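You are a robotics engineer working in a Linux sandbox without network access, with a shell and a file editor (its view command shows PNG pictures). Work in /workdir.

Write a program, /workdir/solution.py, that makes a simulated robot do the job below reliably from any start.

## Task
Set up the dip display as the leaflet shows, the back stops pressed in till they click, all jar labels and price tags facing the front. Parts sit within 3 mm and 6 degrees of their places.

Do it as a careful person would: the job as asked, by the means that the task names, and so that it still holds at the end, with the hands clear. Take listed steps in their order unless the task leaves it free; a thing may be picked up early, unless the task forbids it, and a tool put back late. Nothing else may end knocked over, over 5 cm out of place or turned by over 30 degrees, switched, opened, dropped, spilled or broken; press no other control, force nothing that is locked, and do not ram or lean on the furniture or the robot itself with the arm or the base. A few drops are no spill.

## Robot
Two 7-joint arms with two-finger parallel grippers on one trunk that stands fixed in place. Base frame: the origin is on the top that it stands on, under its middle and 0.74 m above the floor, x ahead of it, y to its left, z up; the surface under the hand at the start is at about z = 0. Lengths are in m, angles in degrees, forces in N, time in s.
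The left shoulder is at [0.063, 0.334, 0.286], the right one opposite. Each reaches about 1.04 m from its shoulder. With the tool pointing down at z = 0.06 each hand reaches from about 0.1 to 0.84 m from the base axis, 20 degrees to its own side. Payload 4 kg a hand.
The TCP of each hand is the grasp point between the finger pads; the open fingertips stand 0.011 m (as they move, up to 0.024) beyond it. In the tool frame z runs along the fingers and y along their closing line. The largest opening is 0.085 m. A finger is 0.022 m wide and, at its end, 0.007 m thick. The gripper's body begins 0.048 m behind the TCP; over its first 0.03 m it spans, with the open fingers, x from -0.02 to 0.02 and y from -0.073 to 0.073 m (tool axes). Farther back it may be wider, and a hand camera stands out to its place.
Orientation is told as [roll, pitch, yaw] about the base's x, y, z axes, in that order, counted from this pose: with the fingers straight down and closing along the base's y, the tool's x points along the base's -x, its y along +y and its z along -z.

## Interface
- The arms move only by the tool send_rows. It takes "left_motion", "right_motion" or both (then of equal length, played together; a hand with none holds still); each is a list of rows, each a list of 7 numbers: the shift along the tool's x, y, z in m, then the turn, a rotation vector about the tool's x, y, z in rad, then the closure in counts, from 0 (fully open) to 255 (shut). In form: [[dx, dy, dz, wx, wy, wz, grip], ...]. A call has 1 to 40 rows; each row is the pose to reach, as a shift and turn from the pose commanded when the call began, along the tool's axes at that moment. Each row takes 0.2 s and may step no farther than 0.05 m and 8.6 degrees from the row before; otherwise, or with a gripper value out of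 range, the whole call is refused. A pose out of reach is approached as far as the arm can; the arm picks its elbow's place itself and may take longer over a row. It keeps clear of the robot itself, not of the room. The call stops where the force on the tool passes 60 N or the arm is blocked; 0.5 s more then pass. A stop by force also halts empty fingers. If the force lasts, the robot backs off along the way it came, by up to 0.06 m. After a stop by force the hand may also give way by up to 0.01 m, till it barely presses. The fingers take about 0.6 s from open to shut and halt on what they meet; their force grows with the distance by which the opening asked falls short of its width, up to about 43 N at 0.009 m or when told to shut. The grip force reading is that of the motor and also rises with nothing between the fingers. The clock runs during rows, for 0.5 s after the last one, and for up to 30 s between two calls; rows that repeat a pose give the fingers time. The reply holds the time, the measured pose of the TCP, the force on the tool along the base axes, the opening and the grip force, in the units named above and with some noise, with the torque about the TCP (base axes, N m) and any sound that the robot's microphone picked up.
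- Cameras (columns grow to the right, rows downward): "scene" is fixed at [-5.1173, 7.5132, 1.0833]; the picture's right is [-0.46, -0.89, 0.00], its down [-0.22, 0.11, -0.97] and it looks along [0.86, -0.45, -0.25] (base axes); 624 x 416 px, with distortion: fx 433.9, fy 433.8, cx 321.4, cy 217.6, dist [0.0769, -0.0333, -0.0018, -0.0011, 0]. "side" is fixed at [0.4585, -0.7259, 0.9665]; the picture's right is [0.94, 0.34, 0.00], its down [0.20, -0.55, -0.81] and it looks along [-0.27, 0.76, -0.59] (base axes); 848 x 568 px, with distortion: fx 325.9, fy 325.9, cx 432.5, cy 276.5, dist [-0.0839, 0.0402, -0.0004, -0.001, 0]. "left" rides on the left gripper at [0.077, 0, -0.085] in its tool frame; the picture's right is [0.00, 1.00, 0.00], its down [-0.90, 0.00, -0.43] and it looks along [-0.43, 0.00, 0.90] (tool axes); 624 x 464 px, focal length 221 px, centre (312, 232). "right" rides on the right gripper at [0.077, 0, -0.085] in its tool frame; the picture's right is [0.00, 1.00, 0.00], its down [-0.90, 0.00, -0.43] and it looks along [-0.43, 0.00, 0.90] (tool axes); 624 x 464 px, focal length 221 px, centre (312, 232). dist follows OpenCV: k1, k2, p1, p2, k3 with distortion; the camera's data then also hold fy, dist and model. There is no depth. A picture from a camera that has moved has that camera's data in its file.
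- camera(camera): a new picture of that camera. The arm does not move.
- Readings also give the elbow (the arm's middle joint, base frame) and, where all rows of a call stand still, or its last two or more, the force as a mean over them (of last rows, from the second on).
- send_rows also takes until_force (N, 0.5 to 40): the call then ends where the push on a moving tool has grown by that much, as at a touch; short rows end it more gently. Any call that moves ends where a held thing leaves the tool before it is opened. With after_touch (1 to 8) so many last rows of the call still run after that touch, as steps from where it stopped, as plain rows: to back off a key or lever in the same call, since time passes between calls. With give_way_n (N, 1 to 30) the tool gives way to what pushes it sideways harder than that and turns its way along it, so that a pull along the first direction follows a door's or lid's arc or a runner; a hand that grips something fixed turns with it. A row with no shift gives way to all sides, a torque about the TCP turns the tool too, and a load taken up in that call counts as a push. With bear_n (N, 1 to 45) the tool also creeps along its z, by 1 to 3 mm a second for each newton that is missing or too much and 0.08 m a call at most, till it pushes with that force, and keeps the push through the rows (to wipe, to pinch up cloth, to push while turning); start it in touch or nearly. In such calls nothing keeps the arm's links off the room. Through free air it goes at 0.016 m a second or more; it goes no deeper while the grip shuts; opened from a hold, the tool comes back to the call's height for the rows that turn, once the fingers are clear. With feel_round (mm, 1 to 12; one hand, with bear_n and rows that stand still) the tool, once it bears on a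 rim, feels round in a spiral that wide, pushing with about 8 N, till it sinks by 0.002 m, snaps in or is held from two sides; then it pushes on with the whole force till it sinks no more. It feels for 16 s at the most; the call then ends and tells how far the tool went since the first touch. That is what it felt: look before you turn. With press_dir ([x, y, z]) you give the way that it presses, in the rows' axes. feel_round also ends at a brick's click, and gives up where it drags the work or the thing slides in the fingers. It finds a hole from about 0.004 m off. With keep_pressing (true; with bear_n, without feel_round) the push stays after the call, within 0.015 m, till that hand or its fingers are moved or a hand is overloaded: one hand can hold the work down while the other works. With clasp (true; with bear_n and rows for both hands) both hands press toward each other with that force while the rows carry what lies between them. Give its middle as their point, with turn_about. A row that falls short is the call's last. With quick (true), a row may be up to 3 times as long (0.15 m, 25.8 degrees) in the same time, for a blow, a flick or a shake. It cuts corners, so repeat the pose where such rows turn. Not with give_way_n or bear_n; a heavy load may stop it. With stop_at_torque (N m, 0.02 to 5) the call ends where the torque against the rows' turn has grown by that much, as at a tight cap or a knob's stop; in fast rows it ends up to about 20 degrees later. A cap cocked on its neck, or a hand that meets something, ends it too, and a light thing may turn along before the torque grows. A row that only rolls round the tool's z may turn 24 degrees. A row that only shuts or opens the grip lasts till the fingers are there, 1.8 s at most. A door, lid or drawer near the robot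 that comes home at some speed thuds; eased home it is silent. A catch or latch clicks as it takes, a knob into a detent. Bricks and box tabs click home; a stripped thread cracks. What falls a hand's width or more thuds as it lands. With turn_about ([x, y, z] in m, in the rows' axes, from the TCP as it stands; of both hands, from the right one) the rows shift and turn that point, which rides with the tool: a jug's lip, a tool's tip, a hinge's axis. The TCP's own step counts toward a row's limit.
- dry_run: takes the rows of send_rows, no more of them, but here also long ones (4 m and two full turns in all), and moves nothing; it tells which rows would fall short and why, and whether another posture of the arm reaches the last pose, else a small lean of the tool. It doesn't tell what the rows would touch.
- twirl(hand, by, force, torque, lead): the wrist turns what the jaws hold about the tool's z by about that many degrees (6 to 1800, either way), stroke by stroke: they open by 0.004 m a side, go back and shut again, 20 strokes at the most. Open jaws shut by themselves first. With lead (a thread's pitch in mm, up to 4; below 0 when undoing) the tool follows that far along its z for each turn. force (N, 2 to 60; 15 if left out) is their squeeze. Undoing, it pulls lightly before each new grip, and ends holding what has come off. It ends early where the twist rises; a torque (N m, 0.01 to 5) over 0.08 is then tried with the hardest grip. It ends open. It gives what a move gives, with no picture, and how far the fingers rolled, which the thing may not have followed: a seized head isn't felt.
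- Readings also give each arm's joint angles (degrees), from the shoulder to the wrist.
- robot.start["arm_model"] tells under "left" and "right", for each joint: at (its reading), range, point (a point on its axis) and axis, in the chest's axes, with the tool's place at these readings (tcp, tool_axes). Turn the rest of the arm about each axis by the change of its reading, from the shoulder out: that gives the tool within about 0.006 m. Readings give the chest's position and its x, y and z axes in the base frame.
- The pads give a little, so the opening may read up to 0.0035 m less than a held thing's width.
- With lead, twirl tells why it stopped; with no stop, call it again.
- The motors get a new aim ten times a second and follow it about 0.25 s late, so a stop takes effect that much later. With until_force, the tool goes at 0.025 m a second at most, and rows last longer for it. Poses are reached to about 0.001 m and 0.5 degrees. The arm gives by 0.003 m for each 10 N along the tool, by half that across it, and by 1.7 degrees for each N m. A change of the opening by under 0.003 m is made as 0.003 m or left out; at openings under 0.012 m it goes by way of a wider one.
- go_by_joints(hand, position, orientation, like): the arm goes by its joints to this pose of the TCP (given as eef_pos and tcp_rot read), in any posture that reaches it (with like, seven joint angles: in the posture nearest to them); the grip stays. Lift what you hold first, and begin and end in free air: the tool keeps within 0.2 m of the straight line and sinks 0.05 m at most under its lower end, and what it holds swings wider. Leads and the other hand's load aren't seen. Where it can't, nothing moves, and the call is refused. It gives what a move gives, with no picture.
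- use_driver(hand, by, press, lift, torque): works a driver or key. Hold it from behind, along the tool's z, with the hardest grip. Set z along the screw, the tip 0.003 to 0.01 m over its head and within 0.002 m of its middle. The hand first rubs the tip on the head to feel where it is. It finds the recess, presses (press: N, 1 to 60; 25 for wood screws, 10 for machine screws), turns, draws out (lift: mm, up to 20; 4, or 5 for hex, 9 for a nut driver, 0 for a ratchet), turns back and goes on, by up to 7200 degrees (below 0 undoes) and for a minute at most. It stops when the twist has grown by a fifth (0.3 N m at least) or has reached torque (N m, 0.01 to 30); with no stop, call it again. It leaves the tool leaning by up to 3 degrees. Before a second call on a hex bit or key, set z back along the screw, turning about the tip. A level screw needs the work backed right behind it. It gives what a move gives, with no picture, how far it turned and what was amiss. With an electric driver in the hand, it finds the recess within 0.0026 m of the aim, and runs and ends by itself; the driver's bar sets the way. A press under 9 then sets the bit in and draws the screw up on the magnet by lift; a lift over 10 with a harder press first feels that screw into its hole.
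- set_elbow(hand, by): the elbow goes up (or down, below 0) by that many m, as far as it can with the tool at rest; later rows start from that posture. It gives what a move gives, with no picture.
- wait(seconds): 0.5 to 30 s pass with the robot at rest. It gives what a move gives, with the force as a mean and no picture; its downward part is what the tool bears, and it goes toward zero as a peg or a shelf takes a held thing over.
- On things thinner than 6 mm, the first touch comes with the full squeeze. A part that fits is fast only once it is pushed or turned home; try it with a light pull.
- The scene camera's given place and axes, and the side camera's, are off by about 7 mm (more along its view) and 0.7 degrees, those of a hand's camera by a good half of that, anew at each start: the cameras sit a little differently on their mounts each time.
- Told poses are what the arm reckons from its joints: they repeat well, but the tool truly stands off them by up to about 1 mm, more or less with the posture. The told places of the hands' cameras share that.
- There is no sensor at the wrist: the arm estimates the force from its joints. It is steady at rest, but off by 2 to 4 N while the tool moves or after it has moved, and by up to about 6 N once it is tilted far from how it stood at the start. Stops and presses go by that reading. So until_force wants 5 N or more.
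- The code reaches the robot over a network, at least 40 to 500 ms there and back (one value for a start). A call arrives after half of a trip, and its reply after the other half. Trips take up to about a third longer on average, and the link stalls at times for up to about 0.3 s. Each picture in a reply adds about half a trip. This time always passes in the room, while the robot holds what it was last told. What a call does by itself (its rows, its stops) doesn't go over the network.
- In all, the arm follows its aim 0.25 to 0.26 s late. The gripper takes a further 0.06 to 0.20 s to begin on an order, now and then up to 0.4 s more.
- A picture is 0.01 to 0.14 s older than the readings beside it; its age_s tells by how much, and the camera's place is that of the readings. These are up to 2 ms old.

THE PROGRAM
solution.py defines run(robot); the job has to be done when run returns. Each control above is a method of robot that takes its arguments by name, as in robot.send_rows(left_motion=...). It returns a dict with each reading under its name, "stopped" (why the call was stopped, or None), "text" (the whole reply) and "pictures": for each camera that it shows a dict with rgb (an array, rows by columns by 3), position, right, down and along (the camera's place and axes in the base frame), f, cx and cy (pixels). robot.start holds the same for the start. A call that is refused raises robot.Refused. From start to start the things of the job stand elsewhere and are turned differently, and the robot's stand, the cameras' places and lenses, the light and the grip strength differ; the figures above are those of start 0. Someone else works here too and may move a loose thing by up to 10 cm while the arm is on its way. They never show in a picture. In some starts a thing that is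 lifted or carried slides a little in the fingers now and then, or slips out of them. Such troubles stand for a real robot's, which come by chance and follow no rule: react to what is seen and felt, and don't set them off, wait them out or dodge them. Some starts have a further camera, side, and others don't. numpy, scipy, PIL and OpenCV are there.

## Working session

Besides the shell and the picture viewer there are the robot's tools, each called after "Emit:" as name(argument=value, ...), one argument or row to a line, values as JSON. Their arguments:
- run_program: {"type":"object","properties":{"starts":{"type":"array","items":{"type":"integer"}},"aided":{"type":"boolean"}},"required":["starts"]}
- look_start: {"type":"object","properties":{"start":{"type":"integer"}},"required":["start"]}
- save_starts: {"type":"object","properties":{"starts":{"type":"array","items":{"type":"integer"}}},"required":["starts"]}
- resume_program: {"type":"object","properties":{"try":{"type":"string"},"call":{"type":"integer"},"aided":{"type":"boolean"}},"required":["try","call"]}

Start 0 reads:
t: 0.0
left_eef_pos: [0.4899, 0.3613, 0.3463]
left_tcp_rot: [0.0, 0.0, -0.1]
left_ft_force: [0.0, 0.0, 0.0]
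left_torque: [0.0, 0.0, 0.0]
left_finger_gap: 0.0853
left_grip_force: 0.1
left_joint angles: [37.0, 23.3, 63.2, 81.4, -20.7, 87.8, -154.9]
left_elbow: [0.2031, 0.2341, 0.67]
right_eef_pos: [0.3761, -0.0048, 0.326]
right_tcp_rot: [0.0, 0.0, 0.0]
right_ft_force: [0.0, 0.0, 0.0]
right_torque: [0.0, 0.0, 0.0]
right_finger_gap: 0.0853
right_grip_force: 0.1
right_joint angles: [44.8, 19.9, -1.3, 78.6, 0.4, 81.6, 133.9]
right_elbow: [0.1651, -0.2331, 0.6819]
chest position: [0.0001, -0.0, 0.2858]
chest axes: [[1.0, -0.0004, 0.0], [0.0004, 1.0, 0.0], [0.0, 0.0, 1.0]]
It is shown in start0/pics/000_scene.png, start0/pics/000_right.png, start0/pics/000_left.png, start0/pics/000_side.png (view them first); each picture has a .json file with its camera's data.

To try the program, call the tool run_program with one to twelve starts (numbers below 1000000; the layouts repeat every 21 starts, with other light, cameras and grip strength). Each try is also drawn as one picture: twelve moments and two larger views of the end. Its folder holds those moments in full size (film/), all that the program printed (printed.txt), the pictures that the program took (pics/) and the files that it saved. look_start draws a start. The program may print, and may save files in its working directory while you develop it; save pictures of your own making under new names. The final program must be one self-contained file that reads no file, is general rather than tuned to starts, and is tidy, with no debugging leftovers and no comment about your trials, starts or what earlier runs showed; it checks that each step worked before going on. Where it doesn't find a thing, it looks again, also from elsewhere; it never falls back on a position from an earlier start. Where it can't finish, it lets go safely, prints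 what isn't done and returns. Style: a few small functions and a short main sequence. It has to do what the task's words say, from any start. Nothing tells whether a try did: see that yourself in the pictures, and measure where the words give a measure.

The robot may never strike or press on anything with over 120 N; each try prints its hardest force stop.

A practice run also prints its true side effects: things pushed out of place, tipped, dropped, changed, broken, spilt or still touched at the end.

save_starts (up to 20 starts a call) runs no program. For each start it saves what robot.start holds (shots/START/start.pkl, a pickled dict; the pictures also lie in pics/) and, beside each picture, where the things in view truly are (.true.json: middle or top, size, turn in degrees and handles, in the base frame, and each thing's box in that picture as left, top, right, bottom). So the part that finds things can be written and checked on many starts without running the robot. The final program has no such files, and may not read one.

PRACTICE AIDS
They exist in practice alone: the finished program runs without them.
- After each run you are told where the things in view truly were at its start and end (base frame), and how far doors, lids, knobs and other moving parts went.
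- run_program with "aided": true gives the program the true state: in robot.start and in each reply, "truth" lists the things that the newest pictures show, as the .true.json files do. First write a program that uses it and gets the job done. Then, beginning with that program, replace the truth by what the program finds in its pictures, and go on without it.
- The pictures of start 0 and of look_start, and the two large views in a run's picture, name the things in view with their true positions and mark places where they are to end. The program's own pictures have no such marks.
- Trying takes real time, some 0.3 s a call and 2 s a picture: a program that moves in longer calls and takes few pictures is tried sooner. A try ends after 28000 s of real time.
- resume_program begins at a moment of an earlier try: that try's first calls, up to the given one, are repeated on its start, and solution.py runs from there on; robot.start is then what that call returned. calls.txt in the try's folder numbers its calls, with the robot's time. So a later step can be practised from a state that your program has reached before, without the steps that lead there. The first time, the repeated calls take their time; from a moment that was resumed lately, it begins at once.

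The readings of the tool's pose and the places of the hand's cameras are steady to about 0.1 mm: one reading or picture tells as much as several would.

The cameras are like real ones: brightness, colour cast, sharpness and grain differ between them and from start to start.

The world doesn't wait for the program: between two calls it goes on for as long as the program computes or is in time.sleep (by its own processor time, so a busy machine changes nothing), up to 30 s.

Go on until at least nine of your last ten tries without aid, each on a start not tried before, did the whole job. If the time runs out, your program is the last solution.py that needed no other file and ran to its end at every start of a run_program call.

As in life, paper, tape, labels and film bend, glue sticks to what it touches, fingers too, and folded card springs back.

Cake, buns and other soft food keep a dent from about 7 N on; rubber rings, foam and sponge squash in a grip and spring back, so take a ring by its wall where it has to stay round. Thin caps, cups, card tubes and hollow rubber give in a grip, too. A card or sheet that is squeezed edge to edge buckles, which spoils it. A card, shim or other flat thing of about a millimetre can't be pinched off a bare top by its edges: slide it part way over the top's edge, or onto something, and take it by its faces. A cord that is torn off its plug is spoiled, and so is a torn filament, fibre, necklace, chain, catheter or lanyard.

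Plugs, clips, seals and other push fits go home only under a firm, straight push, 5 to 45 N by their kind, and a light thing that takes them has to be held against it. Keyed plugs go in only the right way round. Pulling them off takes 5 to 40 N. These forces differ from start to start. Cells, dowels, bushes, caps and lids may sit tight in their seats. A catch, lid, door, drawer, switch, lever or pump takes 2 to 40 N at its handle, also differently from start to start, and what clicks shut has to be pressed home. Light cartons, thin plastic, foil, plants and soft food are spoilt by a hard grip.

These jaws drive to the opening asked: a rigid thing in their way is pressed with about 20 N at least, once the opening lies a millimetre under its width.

```bash
cd /workdir; ls -laR . | head -60; for f in start0/pics/*.json; do echo $f; cat $f; echo; done
```

```text
.:
total 16
drwxr-xr-x  4 agent agent 4096 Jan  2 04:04 .
drwxr-xr-x 22 root  root  4096 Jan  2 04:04 ..
drwxr-xr-x  2 agent agent 4096 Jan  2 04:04 pics
drwxr-xr-x  3 agent agent 4096 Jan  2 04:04 start0

./pics:
total 8
drwxr-xr-x 2 agent agent 4096 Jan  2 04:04 .
drwxr-xr-x 4 agent agent 4096 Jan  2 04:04 ..

./start0:
total 12
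drwxr-xr-x 3 agent agent 4096 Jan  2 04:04 .
drwxr-xr-x 4 agent agent 4096 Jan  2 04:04 ..
drwxr-xr-x 2 agent agent 4096 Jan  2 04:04 pics

./start0/pics:
total 2016
drwxr-xr-x 2 agent agent   4096 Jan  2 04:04 .
drwxr-xr-x 3 agent agent   4096 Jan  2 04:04 ..
-rw-r--r-- 1 agent agent    197 Jan  1  1970 000_left.json
-rw-r--r-- 1 agent agent 349324 Jan  1  1970 000_left.png
-rw-r--r-- 1 agent agent    196 Jan  1  1970 000_right.json
-rw-r--r-- 1 agent agent 466146 Jan  1  1970 000_right.png
-rw-r--r-- 1 agent agent    278 Jan  1  1970 000_scene.json
-rw-r--r-- 1 agent agent 404046 Jan  1  1970 000_scene.png
-rw-r--r-- 1 agent agent    276 Jan  1  1970 000_side.json
-rw-r--r-- 1 agent agent 814204 Jan  1  1970 000_side.png
start0/pics/000_left.json
{"position": [0.4141, 0.3608, 0.4299], "right": [0.0004, 1.0, -0.0008], "down": [0.9025, -0.0001, 0.4307], "along": [0.4307, -0.0009, -0.9025], "f": 220.6, "cx": 312.0, "cy": 232.0, "age_s": 0.014}
start0/pics/000_right.json
{"position": [0.2997, -0.0041, 0.411], "right": [-0.0002, 1.0, -0.001], "down": [0.9025, 0.0006, 0.4308], "along": [0.4308, -0.0008, -0.9025], "f": 220.6, "cx": 312.0, "cy": 232.0, "age_s": 0.034}
start0/pics/000_scene.json
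{"position": [-5.1173, 7.5132, 1.0833], "right": [-0.4597, -0.8881, 0.0], "down": [-0.2216, 0.1147, -0.9684], "along": [0.86, -0.4452, -0.2495], "f": 433.9, "cx": 321.4, "cy": 217.6, "fy": 433.8, "dist": [0.0769, -0.0333, -0.0018, -0.0011, 0], "model": "radial", "age_s": 0.036}
start0/pics/000_side.json
{"position": [0.4585, -0.7259, 0.9665], "right": [0.9416, 0.3368, 0.0], "down": [0.1978, -0.5531, -0.8093], "along": [-0.2726, 0.762, -0.5874], "f": 325.9, "cx": 432.5, "cy": 276.5, "fy": 325.9, "dist": [-0.0839, 0.0402, -0.0004, -0.001, 0], "model": "radial", "age_s": 0.043}
```

View /workdir/start0/pics/000_scene.png

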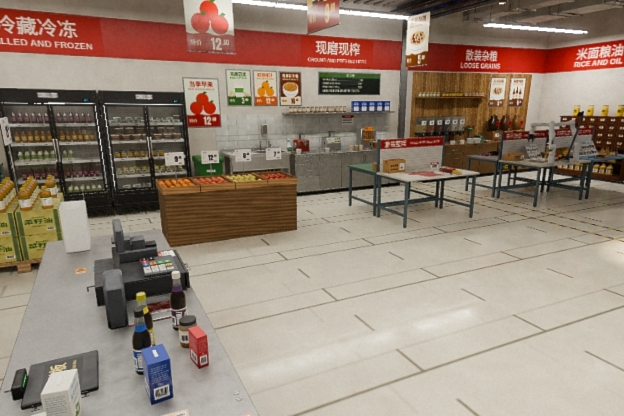

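View /workdir/start0/pics/000_right.png

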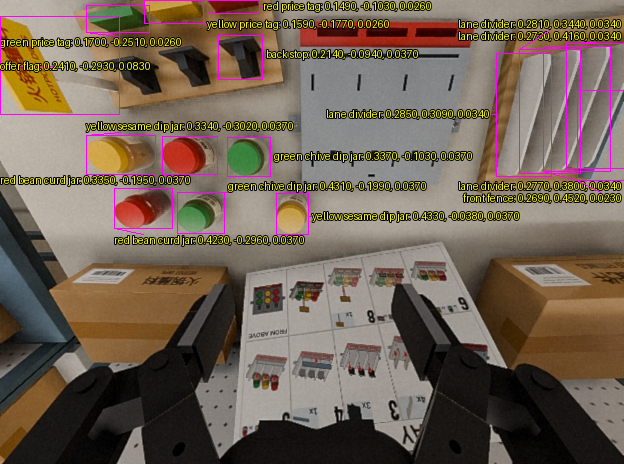

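View /workdir/start0/pics/000_left.png

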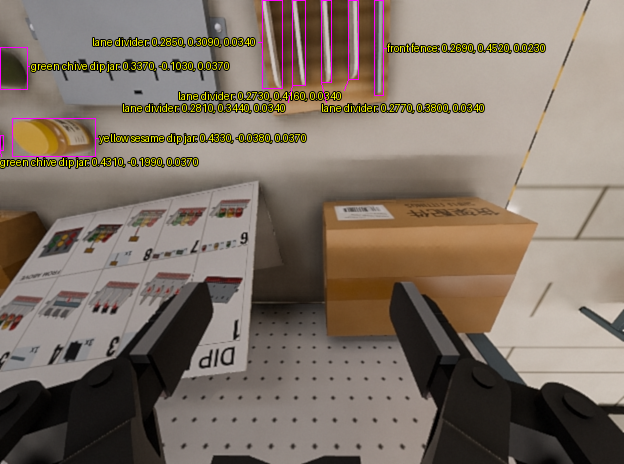

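View /workdir/start0/pics/000_side.png

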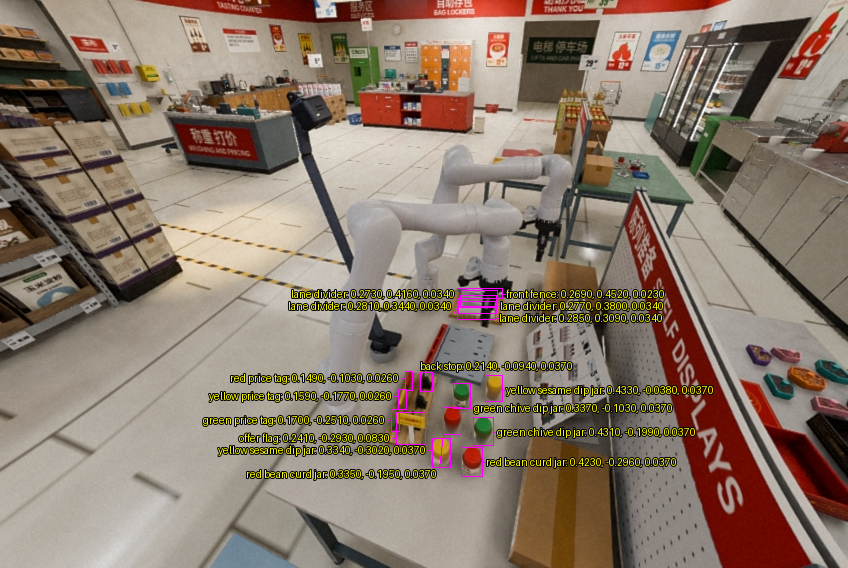

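Emit:
save_starts(
  starts=[0,1,2,3,4,5,6,7,8,9,10,11,12,13,14,15,16,17,18,19],
)

```text
shots/0: start.pkl, pics/000_scene.true.json, pics/000_right.true.json, pics/000_left.true.json, pics/000_side.true.json
shots/1: start.pkl, pics/000_scene.true.json, pics/000_right.true.json, pics/000_left.true.json, pics/000_side.true.json
shots/2: start.pkl, pics/000_scene.true.json, pics/000_right.true.json, pics/000_left.true.json, pics/000_side.true.json
shots/3: start.pkl, pics/000_scene.true.json, pics/000_right.true.json, pics/000_left.true.json, pics/000_side.true.json
shots/4: start.pkl, pics/000_scene.true.json, pics/000_right.true.json, pics/000_left.true.json, pics/000_side.true.json
shots/5: start.pkl, pics/000_scene.true.json, pics/000_right.true.json, pics/000_left.true.json, pics/000_side.true.json
shots/6: start.pkl, pics/000_scene.true.json, pics/000_right.true.json, pics/000_left.true.json, pics/000_side.true.json
shots/7: start.pkl, pics/000_scene.true.json, pics/000_right.true.json, pics/000_left.true.json
shots/8: start.pkl, pics/000_scene.true.json, pics/000_right.true.json, pics/000_left.true.json, pics/000_side.true.json
shots/9: start.pkl, pics/000_scene.true.json, pics/000_right.true.json, pics/000_left.true.json, pics/000_side.true.json
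shots/10: start.pkl, pics/000_scene.true.json, pics/000_right.true.json, pics/000_left.true.json, pics/000_side.true.json
shots/11: start.pkl, pics/000_scene.true.json, pics/000_right.true.json, pics/000_left.true.json
shots/12: start.pkl, pics/000_scene.true.json, pics/000_right.true.json, pics/000_left.true.json, pics/000_side.true.json
shots/13: start.pkl, pics/000_scene.true.json, pics/000_right.true.json, pics/000_left.true.json, pics/000_side.true.json
shots/14: start.pkl, pics/000_scene.true.json, pics/000_right.true.json, pics/000_left.true.json
shots/15: start.pkl, pics/000_scene.true.json, pics/000_right.true.json, pics/000_left.true.json
shots/16: start.pkl, pics/000_scene.true.json, pics/000_right.true.json, pics/000_left.true.json, pics/000_side.true.json
shots/17: start.pkl, pics/000_scene.true.json, pics/000_right.true.json, pics/000_left.true.json, pics/000_side.true.json
shots/18: start.pkl, pics/000_scene.true.json, pics/000_right.true.json, pics/000_left.true.json
shots/19: start.pkl, pics/000_scene.true.json, pics/000_right.true.json, pics/000_left.true.json, pics/000_side.true.json
```

```bash
cd /workdir; ls -R shots | head -40; nproc; free -g; python3 -c "import cv2, numpy, scipy; print(cv2.__version__, numpy.__version__, scipy.__version__)"; pip list 2>/dev/null
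```

```text
shots:
0
1
10
11
12
13
14
15
16
17
18
19
2
3
4
5
6
7
8
9

shots/0:
pics
start.pkl

shots/0/pics:
000_left.json
000_left.png
000_left.true.json
000_right.json
000_right.png
000_right.true.json
000_scene.json
000_scene.png
000_scene.true.json
000_side.json
000_side.png
000_side.true.json

2
               total        used        free      shared  buff/cache   available
Mem:               3           0           3           0           0           3
Swap:              0           0           0
4.12.0 2.3.5 1.16.1
```

Emit:
look_start(
  start=1,
)

```text
t: 0.0
left_eef_pos: [0.3763, -0.0098, 0.348]
left_tcp_rot: [0.0, -0.1, 0.0]
left_ft_force: [0.0, 0.0, 0.0]
left_torque: [0.0, 0.0, 0.0]
left_finger_gap: 0.0852
left_grip_force: 0.1
left_joint angles: [46.1, 21.0, -1.3, 72.9, 0.5, 86.1, 132.7]
left_elbow: [0.1681, 0.2251, 0.679]
right_eef_pos: [0.0645, -0.8018, 0.2695]
right_tcp_rot: [0.0, -0.1, -0.1]
right_ft_force: [0.0, 0.0, 0.0]
right_torque: [0.0, 0.0, 0.0]
right_finger_gap: 0.0852
right_grip_force: 0.2
right_joint angles: [-77.6, 24.2, 18.3, 83.5, -7.8, 73.6, -83.5]
right_elbow: [0.092, -0.5007, 0.669]
chest position: [-0.0, 0.0, 0.2857]
chest axes: [[1.0, -0.0004, 0.0], [0.0004, 1.0, 0.0], [0.0, 0.0, 1.0]]
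pictures: runs/002_start1/pics/000_scene.png, runs/002_start1/pics/000_right.png, runs/002_start1/pics/000_left.png, runs/002_start1/pics/000_side.png
```

```bash
cd /workdir; cat > tools.py <<'EOF'
import json, glob, pickle, numpy as np, cv2
def truth(s):
    out=[]
    for f in glob.glob(f'/workdir/shots/{s}/pics/*.true.json'):
        for t in json.load(open(f))['things']:
            if not any(t['name']==u['name'] and t['centre']==u['centre'] for u in out): out.append(t)
    return sorted(out,key=lambda t:(t['name'],t['centre'][1]))
EOF
python3 -c "
from tools import *
for s in range(0,20):
    print('---',s)
    d=pickle.load(open(f'shots/{s}/start.pkl','rb'))
    print(d['left_eef_pos'],d['left_tcp_rot'],d['right_eef_pos'],d['right_tcp_rot'],d['chest position'])
    if s<5:
      for t in truth(s): print(t['name'],t['centre'],t['size'],t['yaw'],t['tilt'])
"
python3 -c "
import cv2,numpy as np
ims=[]
for s in range(6):
    a=cv2.imread(f'/workdir/shots/{s}/pics/000_right.png'); b=cv2.imread(f'/workdir/shots/{s}/pics/000_left.png')
    ims.append(np.hstack([a,b]))
cv2.imwrite('/workdir/m1.png',np.vstack(ims[:3]));cv2.imwrite('/workdir/m2.png',np.vstack(ims[3:]))
"
```

```text
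--- 0
[0.4899, 0.3613, 0.3463] [0.0, 0.0, -0.1] [0.3761, -0.0048, 0.326] [0.0, 0.0, 0.0] [0.0001, -0.0, 0.2858]
back stop [0.214, -0.094, 0.037] [0.044, 0.032, 0.062] -82.0 0
front fence [0.269, 0.452, 0.023] [0.208, 0.004, 0.034] 6.0 0
green chive dip jar [0.431, -0.199, 0.037] [0.054, 0.054, 0.074] -116.0 0
green chive dip jar [0.337, -0.103, 0.037] [0.054, 0.054, 0.074] -31.0 0
green price tag [0.17, -0.251, 0.026] [0.056, 0.009, 0.042] -82.0 0
lane divider [0.285, 0.309, 0.034] [0.004, 0.16, 0.052] -84.0 0
lane divider [0.281, 0.344, 0.034] [0.004, 0.16, 0.052] -84.0 0
lane divider [0.277, 0.38, 0.034] [0.004, 0.16, 0.052] -84.0 0
lane divider [0.273, 0.416, 0.034] [0.004, 0.16, 0.052] -84.0 0
offer flag [0.241, -0.293, 0.083] [0.08, 0.005, 0.155] 8.0 1
red bean curd jar [0.423, -0.296, 0.037] [0.054, 0.054, 0.074] -21.0 0
red bean curd jar [0.335, -0.195, 0.037] [0.054, 0.054, 0.074] -130.0 0
red price tag [0.149, -0.103, 0.026] [0.056, 0.009, 0.042] -82.0 0
yellow price tag [0.159, -0.177, 0.026] [0.056, 0.009, 0.042] -82.0 0
yellow sesame dip jar [0.334, -0.302, 0.037] [0.054, 0.054, 0.074] -65.0 0
yellow sesame dip jar [0.433, -0.038, 0.037] [0.054, 0.054, 0.074] -123.0 0
--- 1
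[0.3763, -0.0098, 0.348] [0.0, -0.1, 0.0] [0.0645, -0.8018, 0.2695] [0.0, -0.1, -0.1] [-0.0, 0.0, 0.2857]
back stop [0.133, -0.476, 0.037] [0.044, 0.032, 0.062] -83.0 0
front fence [0.175, 0.093, 0.023] [0.208, 0.004, 0.034] 27.0 0
green chive dip jar [0.44, -0.558, 0.037] [0.054, 0.054, 0.074] -126.0 0
green chive dip jar [0.258, -0.45, 0.037] [0.054, 0.054, 0.074] -31.0 0
green price tag [0.088, -0.633, 0.026] [0.056, 0.009, 0.042] -83.0 0
lane divider [0.242, -0.035, 0.034] [0.004, 0.16, 0.052] -63.0 0
lane divider [0.225, -0.003, 0.034] [0.004, 0.16, 0.052] -63.0 0
lane divider [0.208, 0.029, 0.034] [0.004, 0.16, 0.052] -63.0 0
lane divider [0.192, 0.061, 0.034] [0.004, 0.16, 0.052] -63.0 0
offer flag [0.159, -0.675, 0.083] [0.08, 0.005, 0.155] 7.0 1
red bean curd jar [0.437, -0.655, 0.037] [0.054, 0.054, 0.074] -21.0 0
red bean curd jar [0.285, -0.545, 0.037] [0.054, 0.054, 0.074] -130.0 0
red price tag [0.068, -0.484, 0.026] [0.056, 0.009, 0.042] -83.0 0
yellow price tag [0.078, -0.559, 0.026] [0.056, 0.009, 0.042] -83.0 0
yellow sesame dip jar [0.268, -0.642, 0.037] [0.054, 0.054, 0.074] -74.0 0
yellow sesame dip jar [0.389, -0.426, 0.037] [0.054, 0.054, 0.074] -88.0 0
--- 2
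[0.4348, 0.5356, 0.272] [0.0, 0.0, -0.1] [0.3717, 0.0569, 0.2757] [0.0, 0.0, -0.1] [0.0, -0.0001, 0.2858]
back stop [0.239, -0.057, 0.037] [0.044, 0.032, 0.062] -111.0 0
front fence [0.353, 0.519, 0.023] [0.208, 0.004, 0.034] -10.0 0
green chive dip jar [0.485, -0.085, 0.037] [0.054, 0.054, 0.074] -147.0 0
green chive dip jar [0.335, -0.01, 0.037] [0.054, 0.054, 0.074] -35.0 0
green price tag [0.124, -0.173, 0.026] [0.056, 0.009, 0.042] -111.0 0
lane divider [0.328, 0.377, 0.034] [0.004, 0.16, 0.052] -100.0 0
lane divider [0.335, 0.413, 0.034] [0.004, 0.16, 0.052] -100.0 0
lane divider [0.341, 0.448, 0.034] [0.004, 0.16, 0.052] -100.0 0
lane divider [0.347, 0.484, 0.034] [0.004, 0.16, 0.052] -100.0 0
offer flag [0.166, -0.245, 0.083] [0.08, 0.005, 0.155] -21.0 1
red bean curd jar [0.432, -0.223, 0.037] [0.054, 0.054, 0.074] -30.0 0
red bean curd jar [0.335, -0.095, 0.037] [0.054, 0.054, 0.074] -130.0 0
red price tag [0.178, -0.034, 0.026] [0.056, 0.009, 0.042] -111.0 0
yellow price tag [0.151, -0.104, 0.026] [0.056, 0.009, 0.042] -111.0 0
yellow sesame dip jar [0.339, -0.218, 0.037] [0.054, 0.054, 0.074] -75.0 0
yellow sesame dip jar [0.43, 0.008, 0.037] [0.054, 0.054, 0.074] -107.0 0
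--- 3
[0.4272, 0.5797, 0.3159] [0.0, 0.0, -0.1] [0.3761, 0.013, 0.2781] [0.0, 0.0, -0.1] [-0.0001, -0.0001, 0.2858]
back stop [0.223, -0.195, 0.037] [0.044, 0.032, 0.062] -83.0 0
back stop [0.214, -0.121, 0.037] [0.044, 0.032, 0.062] -83.0 0
back stop [0.205, -0.046, 0.037] [0.044, 0.032, 0.062] -83.0 0
front fence [0.188, 0.559, 0.023] [0.208, 0.004, 0.034] -1.0 0
green chive dip jar [0.42, -0.095, 0.037] [0.054, 0.054, 0.074] -130.0 0
green chive dip jar [0.326, -0.008, 0.037] [0.054, 0.054, 0.074] -33.0 0
green price tag [0.158, -0.203, 0.026] [0.056, 0.009, 0.042] -83.0 0
lane divider [0.185, 0.415, 0.034] [0.004, 0.16, 0.052] -91.0 0
lane divider [0.186, 0.451, 0.034] [0.004, 0.16, 0.052] -91.0 0
lane divider [0.186, 0.487, 0.034] [0.004, 0.16, 0.052] -91.0 0
lane divider [0.187, 0.523, 0.034] [0.004, 0.16, 0.052] -91.0 0
offer flag [0.229, -0.246, 0.083] [0.08, 0.005, 0.155] 7.0 1
red bean curd jar [0.492, -0.192, 0.037] [0.054, 0.054, 0.074] -49.0 0
red bean curd jar [0.335, -0.095, 0.037] [0.054, 0.054, 0.074] -130.0 0
yellow sesame dip jar [0.339, -0.229, 0.037] [0.054, 0.054, 0.074] -32.0 0
yellow sesame dip jar [0.42, -0.01, 0.037] [0.054, 0.054, 0.074] -105.0 0
--- 4
[0.4722, 0.4915, 0.2902] [0.0, 0.0, -0.1] [0.3759, 0.0161, 0.2702] [-0.1, 0.0, 0.0] [0.0001, 0.0, 0.2859]
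back stop [0.152, -0.08, 0.037] [0.044, 0.032, 0.062] -91.0 0
back stop [0.154, -0.005, 0.037] [0.044, 0.032, 0.062] -91.0 0
front fence [0.266, 0.538, 0.023] [0.208, 0.004, 0.034] 25.0 0
green chive dip jar [0.43, -0.096, 0.037] [0.054, 0.054, 0.074] -145.0 0
green chive dip jar [0.335, -0.01, 0.037] [0.054, 0.054, 0.074] -35.0 0
green price tag [0.086, -0.154, 0.026] [0.056, 0.009, 0.042] -91.0 0
lane divider [0.326, 0.407, 0.034] [0.004, 0.16, 0.052] -65.0 0
lane divider [0.311, 0.439, 0.034] [0.004, 0.16, 0.052] -65.0 0
lane divider [0.296, 0.472, 0.034] [0.004, 0.16, 0.052] -65.0 0
lane divider [0.281, 0.505, 0.034] [0.004, 0.16, 0.052] -65.0 0
offer flag [0.15, -0.206, 0.083] [0.08, 0.005, 0.155] -1.0 1
red bean curd jar [0.422, -0.221, 0.037] [0.054, 0.054, 0.074] -61.0 0
red bean curd jar [0.25, -0.03, 0.037] [0.054, 0.054, 0.074] -116.0 0
yellow price tag [0.087, -0.079, 0.026] [0.056, 0.009, 0.042] -91.0 0
yellow sesame dip jar [0.343, -0.166, 0.037] [0.054, 0.054, 0.074] -91.0 0
yellow sesame dip jar [0.457, 0.065, 0.037] [0.054, 0.054, 0.074] 110.0 0
--- 5
[0.4336, 0.6154, 0.2448] [0.0, 0.0, 0.0] [0.3745, 0.0361, 0.2808] [0.0, 0.0, 0.0] [-0.0001, -0.0002, 0.2858]
--- 6
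[0.4495, 0.6031, 0.2703] [0.0, 0.0, -0.1] [0.3717, 0.0584, 0.2986] [0.1, 0.0, -0.1] [-0.0, 0.0001, 0.2857]
--- 7
[0.543, -0.0215, 0.2853] [0.0, 0.0, 0.0] [0.4693, -0.518, 0.2717] [0.1, 0.0, 0.0] [0.0002, -0.0001, 0.2858]
--- 8
[0.4581, 0.5971, 0.2564] [0.0, 0.0, -0.1] [0.3762, 0.0087, 0.3143] [0.1, 0.0, -0.1] [0.0, 0.0002, 0.2857]
--- 9
[0.4184, 0.6253, 0.2633] [0.0, 0.0, -0.1] [0.3728, 0.05, 0.3412] [0.1, 0.1, -0.1] [0.0002, 0.0, 0.2859]
--- 10
[0.5365, -0.0852, 0.3139] [0.0, 0.0, 0.0] [0.0618, -0.6759, 0.3105] [0.1, 0.0, 0.0] [0.0001, 0.0001, 0.2858]
--- 11
[0.4331, 0.4972, 0.2519] [0.1, -0.1, -0.2] [0.3759, 0.0152, 0.2687] [0.0, 0.0, 0.0] [0.0001, 0.0, 0.2859]
--- 12
[0.4507, -0.0919, 0.2467] [-0.1, 0.0, -0.1] [0.2062, -0.7817, 0.2827] [-0.1, 0.1, -0.2] [0.0, -0.0, 0.2859]
--- 13
[0.4726, 0.5854, 0.2454] [0.0, 0.0, 0.0] [0.3703, 0.0659, 0.2668] [0.0, 0.1, -0.1] [-0.0, 0.0002, 0.2858]
--- 14
[0.371, -0.0607, 0.3439] [-0.1, 0.0, -0.1] [0.0646, -0.8022, 0.2957] [-0.1, 0.0, -0.1] [0.0, -0.0001, 0.286]
--- 15
[0.5409, -0.0545, 0.3119] [-0.1, -0.1, 0.0] [0.0617, -0.6764, 0.3451] [-0.1, 0.0, 0.0] [-0.0001, -0.0001, 0.2857]
--- 16
[0.4267, 0.6198, 0.2496] [0.0, 0.0, -0.1] [0.3755, 0.0195, 0.3344] [0.0, 0.0, 0.0] [0.0001, 0.0001, 0.2858]
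--- 17
[0.4663, 0.59, 0.2419] [0.0, 0.0, -0.1] [0.3729, 0.051, 0.2587] [0.0, 0.0, -0.1] [-0.0001, 0.0001, 0.2859]
--- 18
[0.4518, -0.0862, 0.2849] [0.0, 0.0, 0.0] [0.0645, -0.8018, 0.2669] [0.0, 0.0, 0.0] [0.0, 0.0, 0.2857]
--- 19
[0.4204, 0.624, 0.2628] [0.0, 0.0, 0.0] [0.369, 0.0728, 0.35] [0.0, 0.0, -0.1] [0.0001, 0.0, 0.2856]
```

View /workdir/m1.png

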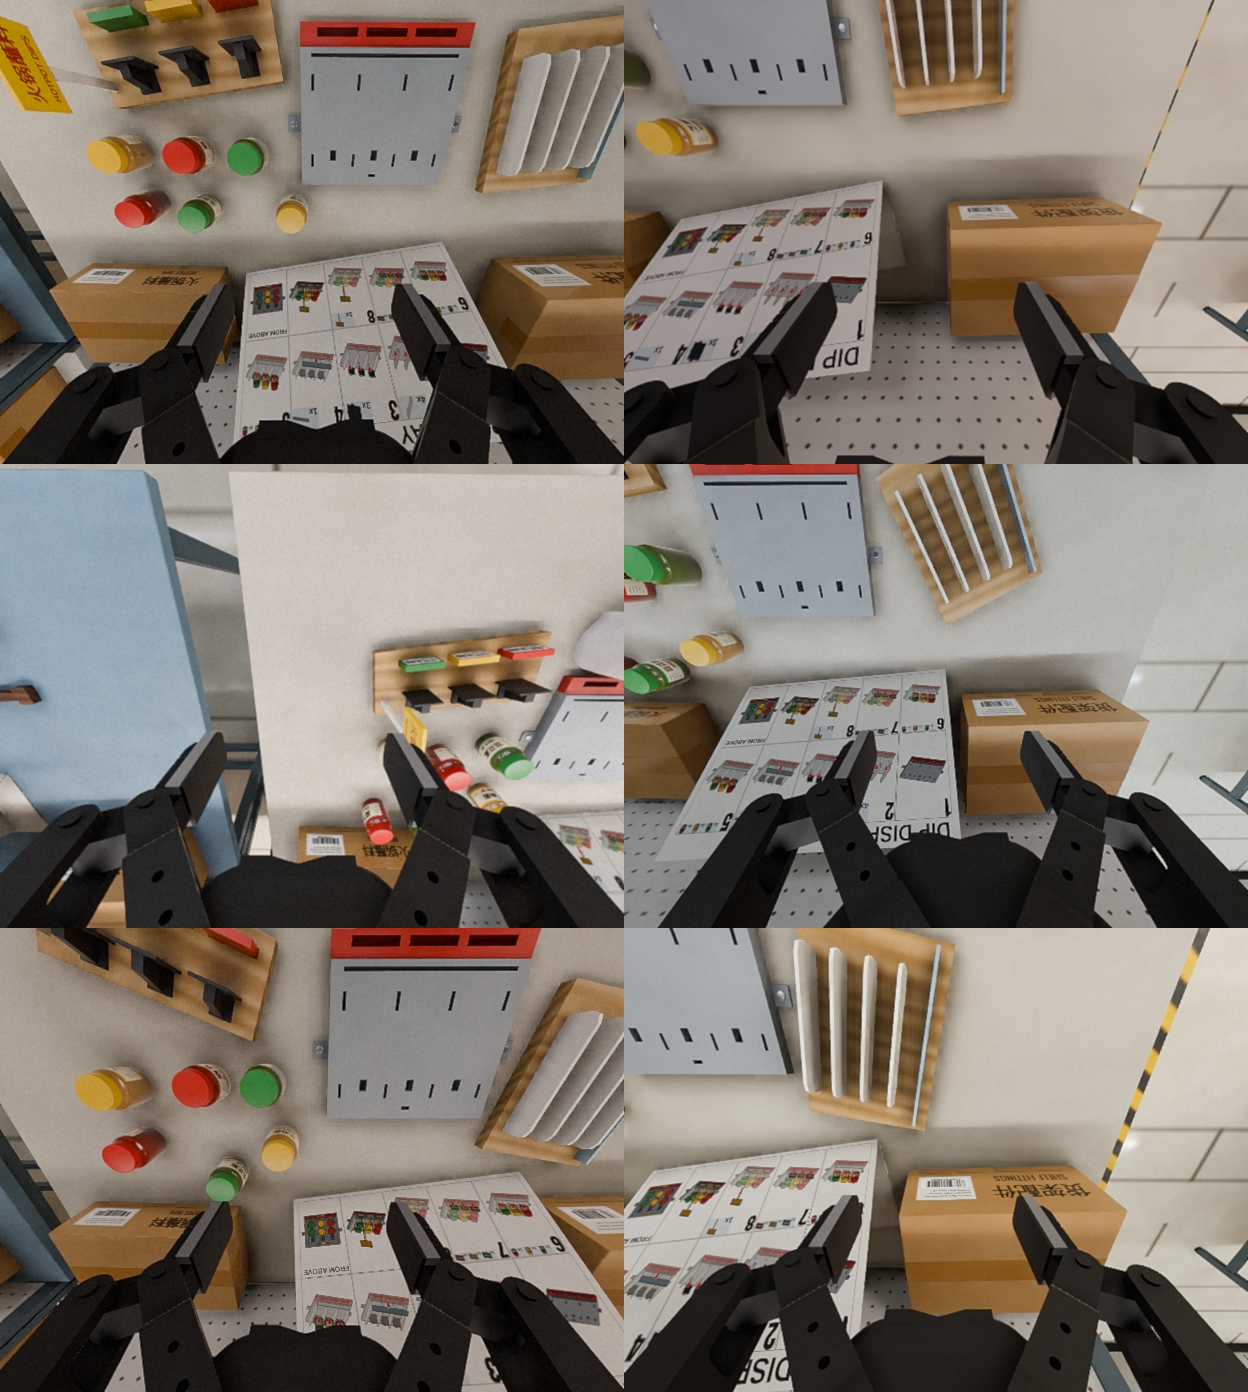

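View /workdir/m2.png

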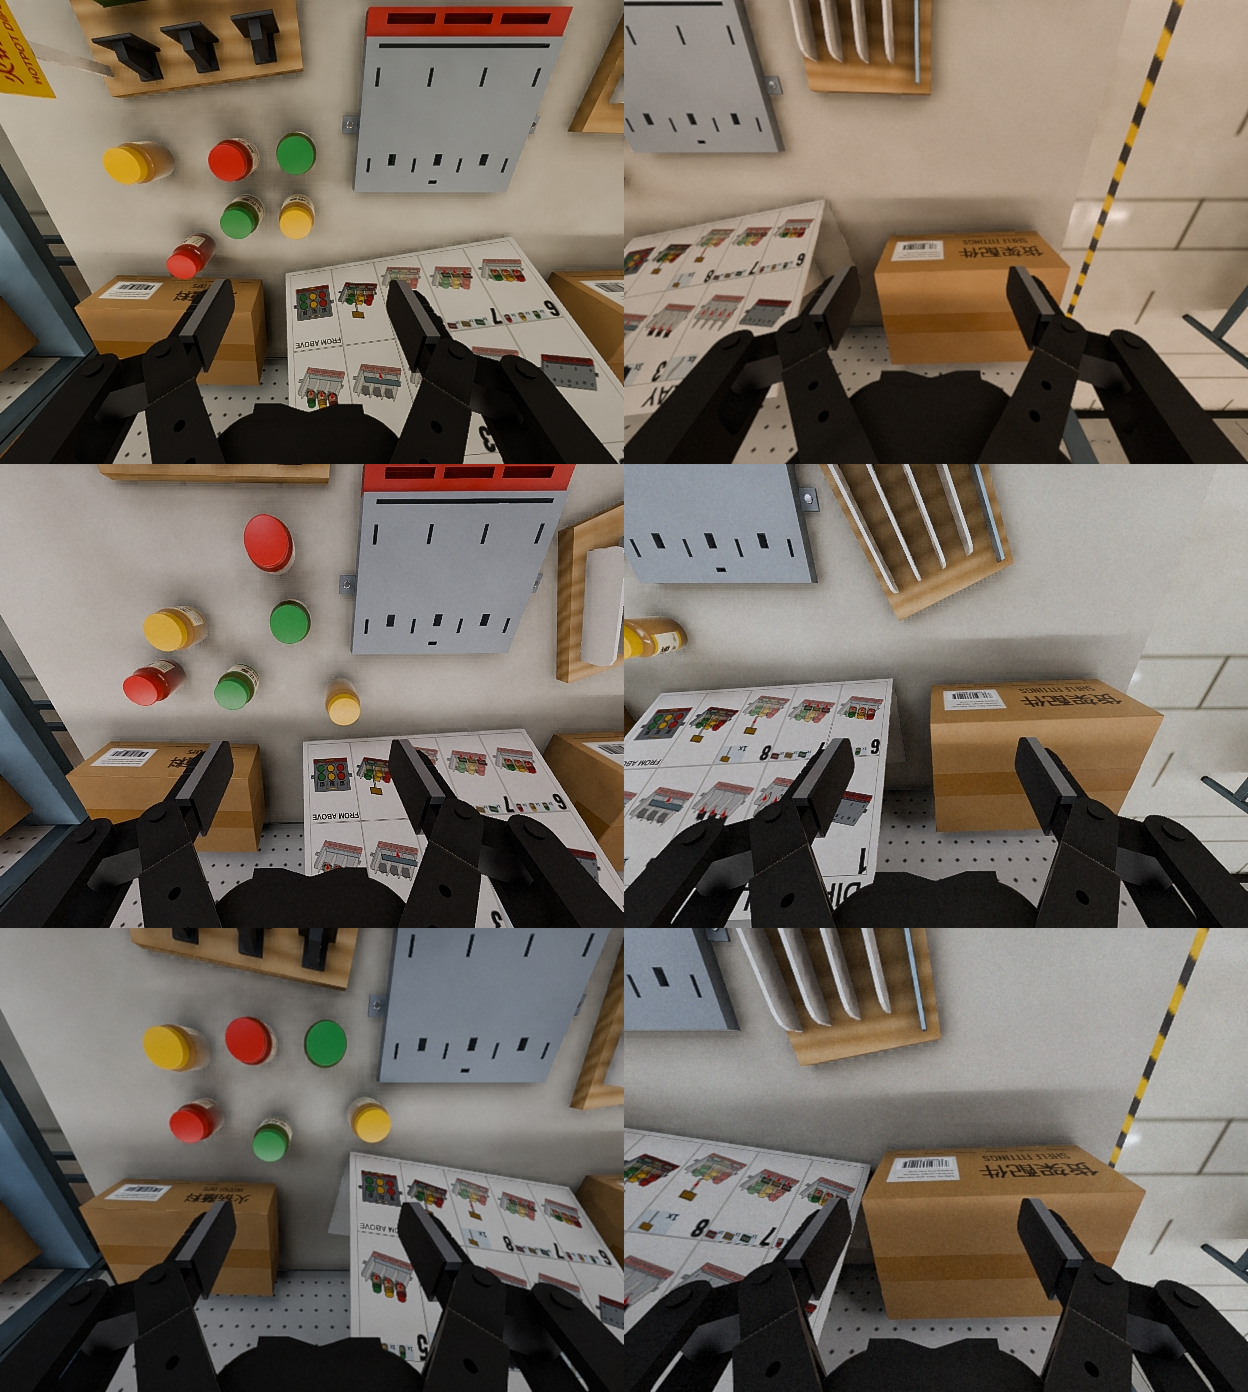

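View /workdir/runs/002_start1/pics/000_side.png

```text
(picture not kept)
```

```bash
cd /workdir; python3 -c "
from tools import *
from scipy.spatial.transform import Rotation as R
np.set_printoptions(precision=4,suppress=True)
R0=np.diag([-1.,1,-1])
for s in range(0,20):
    d=pickle.load(open(f'shots/{s}/start.pkl','rb'))
    for h in ('left','right'):
        p=d['pictures'][h]
        Rt=R.from_euler('xyz',d[h+'_tcp_rot'],degrees=True).as_matrix()@R0
        print(s,h,Rt.T@(p['position']-d[h+'_eef_pos']),Rt.T@p['along'],p['f'],p['cx'],p['cy'],p['rgb'].shape,p.get('dist'),p.get('fy'))
    if 'side' in d['pictures']: print('   side',d['pictures']['side']['position'],d['pictures']['side']['f'])
    print('   scene',d['pictures']['scene']['position'],d['pictures']['scene']['f'])
"
python3 -c "
import cv2,numpy as np
ims=[]
for s in range(6,20):
    a=cv2.imread(f'/workdir/shots/{s}/pics/000_right.png'); b=cv2.imread(f'/workdir/shots/{s}/pics/000_left.png')
    ims.append(cv2.resize(np.hstack([a,b]),(832,310),interpolation=cv2.INTER_AREA))
cv2.imwrite('/workdir/m1.png',np.vstack([np.hstack(ims[i:i+2]) for i in range(0,8,2)]));cv2.imwrite('/workdir/m2.png',np.vstack([np.hstack(ims[i:i+2]) for i in range(8,14,2)]))
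"
```

```text
0 left [ 0.0758 -0.0006 -0.0836] [-0.4307 -0.0001  0.9025] 220.6 312.0 232.0 (464, 624, 3) None None
0 right [ 0.0764  0.0007 -0.085 ] [-0.4308 -0.0008  0.9025] 220.6 312.0 232.0 (464, 624, 3) None None
   side [ 0.4585 -0.7259  0.9665] 325.9
   scene [-5.1173  7.5132  1.0833] 433.9
1 left [ 0.0755 -0.0009 -0.0835] [-0.4303  0.0001  0.9027] 220.6 312.0 232.0 (464, 624, 3) None None
1 right [ 0.0767  0.0006 -0.085 ] [-0.4296  0.0003  0.903 ] 220.6 312.0 232.0 (464, 624, 3) None None
   side [-2.0311 -1.4054  1.0377] 298.1
   scene [-2.2084 -2.6238  1.247 ] 438.5
2 left [ 0.0758 -0.0007 -0.0836] [-0.4299  0.001   0.9029] 220.6 312.0 232.0 (464, 624, 3) None None
2 right [ 0.0766  0.0004 -0.0847] [-0.4305  0.0011  0.9026] 220.6 312.0 232.0 (464, 624, 3) None None
   side [-1.49   -1.2579  1.4706] 410.2
   scene [-4.9761  7.6473  1.5665] 443.4
3 left [ 0.0758 -0.0005 -0.0835] [-0.4312  0.0013  0.9022] 220.6 312.0 232.0 (464, 624, 3) None None
3 right [ 0.0765  0.0004 -0.0848] [-0.4315  0.0012  0.9021] 220.6 312.0 232.0 (464, 624, 3) None None
   side [-5.1532  7.5677  1.2451] 538.6
   scene [-3.119  -0.6107  1.1556] 239.5
4 left [ 0.076  -0.0003 -0.0837] [-0.4302 -0.0003  0.9027] 220.6 312.0 232.0 (464, 624, 3) None None
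4 right [ 0.0766  0.0005 -0.0849] [-0.4294  0.0007  0.9031] 220.6 312.0 232.0 (464, 624, 3) None None
   side [-2.7361 -0.64    1.5406] 300.8
   scene [-0.9595 -0.8387  1.6009] 261.5
5 left [ 0.0756 -0.0005 -0.0835] [-0.4303  0.002   0.9027] 220.6 312.0 232.0 (464, 624, 3) None None
5 right [ 0.0769  0.0003 -0.0848] [-0.4304  0.0017  0.9027] 220.6 312.0 232.0 (464, 624, 3) None None
   side [-2.8605 -1.4463  1.1037] 421.9
   scene [-2.6294 -0.6471  1.4315] 237.5
6 left [ 0.0754 -0.0005 -0.0836] [-0.431   0.0006  0.9023] 220.6 312.0 232.0 (464, 624, 3) None None
6 right [ 0.0764  0.0005 -0.085 ] [-0.4306  0.0002  0.9026] 220.6 312.0 232.0 (464, 624, 3) None None
   side [-2.0653 -0.8025  1.5493] 300.7
   scene [ 1.3601 -0.0194  1.5476] 248.0
7 left [ 0.0756 -0.0004 -0.0833] [-0.4302  0.0004  0.9027] 220.6 312.0 232.0 (464, 624, 3) None None
7 right [ 0.0765  0.0004 -0.0852] [-0.4296 -0.0001  0.903 ] 220.6 312.0 232.0 (464, 624, 3) None None
   scene [-0.0928 -0.0234  0.8027] 277.5
8 left [ 0.076  -0.0005 -0.0837] [-0.4307 -0.      0.9025] 220.6 312.0 232.0 (464, 624, 3) None None
8 right [ 0.0766  0.0004 -0.0853] [-0.4304 -0.0011  0.9027] 220.6 312.0 232.0 (464, 624, 3) None None
   side [-4.3507  8.2156  1.2869] 709.3
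   scene [-4.5688 -1.2008  1.3824] 354.0
9 left [ 0.0757 -0.0006 -0.084 ] [-0.43   -0.0009  0.9028] 220.6 312.0 232.0 (464, 624, 3) None None
9 right [ 0.0765  0.0003 -0.0849] [-0.431  -0.0005  0.9023] 220.6 312.0 232.0 (464, 624, 3) None None
   side [-1.6376 -1.7125  1.0711] 501.8
   scene [-3.5253 -0.8271  1.0117] 262.5
10 left [ 0.0758 -0.0004 -0.0836] [-0.4308 -0.001   0.9024] 220.6 312.0 232.0 (464, 624, 3) None None
10 right [ 0.0766  0.0003 -0.0851] [-0.4313 -0.0004  0.9022] 220.6 312.0 232.0 (464, 624, 3) None None
   side [-1.7457 -2.6374  1.1948] 599.5
   scene [-1.683  -1.7515  1.052 ] 309.4
11 left [ 0.0758 -0.0006 -0.0837] [-0.4304  0.0006  0.9027] 220.6 312.0 232.0 (464, 624, 3) None None
11 right [ 0.0768  0.0006 -0.0849] [-0.4307 -0.0003  0.9025] 220.6 312.0 232.0 (464, 624, 3) None None
   scene [-0.0983  0.0197  0.7969] 326.0
12 left [ 0.0756 -0.0005 -0.0835] [-0.4315 -0.0003  0.9021] 220.6 312.0 232.0 (464, 624, 3) None None
12 right [ 0.0766  0.0004 -0.0849] [-0.4313  0.0007  0.9022] 220.6 312.0 232.0 (464, 624, 3) None None
   side [-0.1547 -1.156   1.5967] 301.5
   scene [ 1.4543 -0.3964  1.5335] 250.9
13 left [ 0.0772 -0.0004 -0.0829] [-0.43    0.0007  0.9028] 220.6 312.0 232.0 (464, 624, 3) None None
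13 right [ 0.0767  0.0001 -0.085 ] [-0.4304  0.002   0.9027] 220.6 312.0 232.0 (464, 624, 3) None None
   side [-3.5025  9.284   1.3772] 713.7
   scene [-3.1821  8.4607  1.2071] 397.1
14 left [ 0.0758 -0.0005 -0.0838] [-0.4308 -0.0015  0.9025] 220.6 312.0 232.0 (464, 624, 3) None None
14 right [ 0.077   0.0004 -0.0849] [-0.4311 -0.0002  0.9023] 220.6 312.0 232.0 (464, 624, 3) None None
   scene [-0.1094 -0.049   0.802 ] 299.8
15 left [ 0.0756 -0.0004 -0.0841] [-0.4301  0.0011  0.9028] 220.6 312.0 232.0 (464, 624, 3) None None
15 right [ 0.0767  0.0003 -0.0848] [-0.4306  0.0019  0.9026] 220.6 312.0 232.0 (464, 624, 3) None None
   scene [-0.1013 -0.033   0.7981] 291.9
16 left [ 0.0757 -0.0007 -0.0837] [-0.431   0.0023  0.9023] 220.6 312.0 232.0 (464, 624, 3) None None
16 right [ 0.0767  0.0005 -0.0849] [-0.4305  0.001   0.9026] 220.6 312.0 232.0 (464, 624, 3) None None
   side [-0.5017 -0.7309  1.4964] 326.5
   scene [-2.2904 -0.7141  1.4981] 238.7
17 left [ 0.0757 -0.0003 -0.0837] [-0.4303 -0.001   0.9026] 220.6 312.0 232.0 (464, 624, 3) None None
17 right [ 0.0769  0.0002 -0.0847] [-0.431  -0.0005  0.9024] 220.6 312.0 232.0 (464, 624, 3) None None
   side [-5.6674  7.7296  1.223 ] 610.5
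   scene [-2.888  -0.6698  1.0194] 238.3
18 left [ 0.0758 -0.0004 -0.0837] [-0.4297 -0.0008  0.903 ] 220.6 312.0 232.0 (464, 624, 3) None None
18 right [ 0.0766  0.0003 -0.0848] [-0.4298 -0.0006  0.9029] 220.6 312.0 232.0 (464, 624, 3) None None
   scene [-0.1147 -0.0479  0.7979] 264.4
19 left [ 0.0757 -0.0005 -0.0833] [-0.4311  0.0006  0.9023] 220.6 312.0 232.0 (464, 624, 3) None None
19 right [ 0.0764  0.0004 -0.0844] [-0.4306  0.0013  0.9025] 220.6 312.0 232.0 (464, 624, 3) None None
   side [-3.2526 -0.4222  1.6012] 298.2
   scene [-1.5144 -0.8526  1.6   ] 249.0
```

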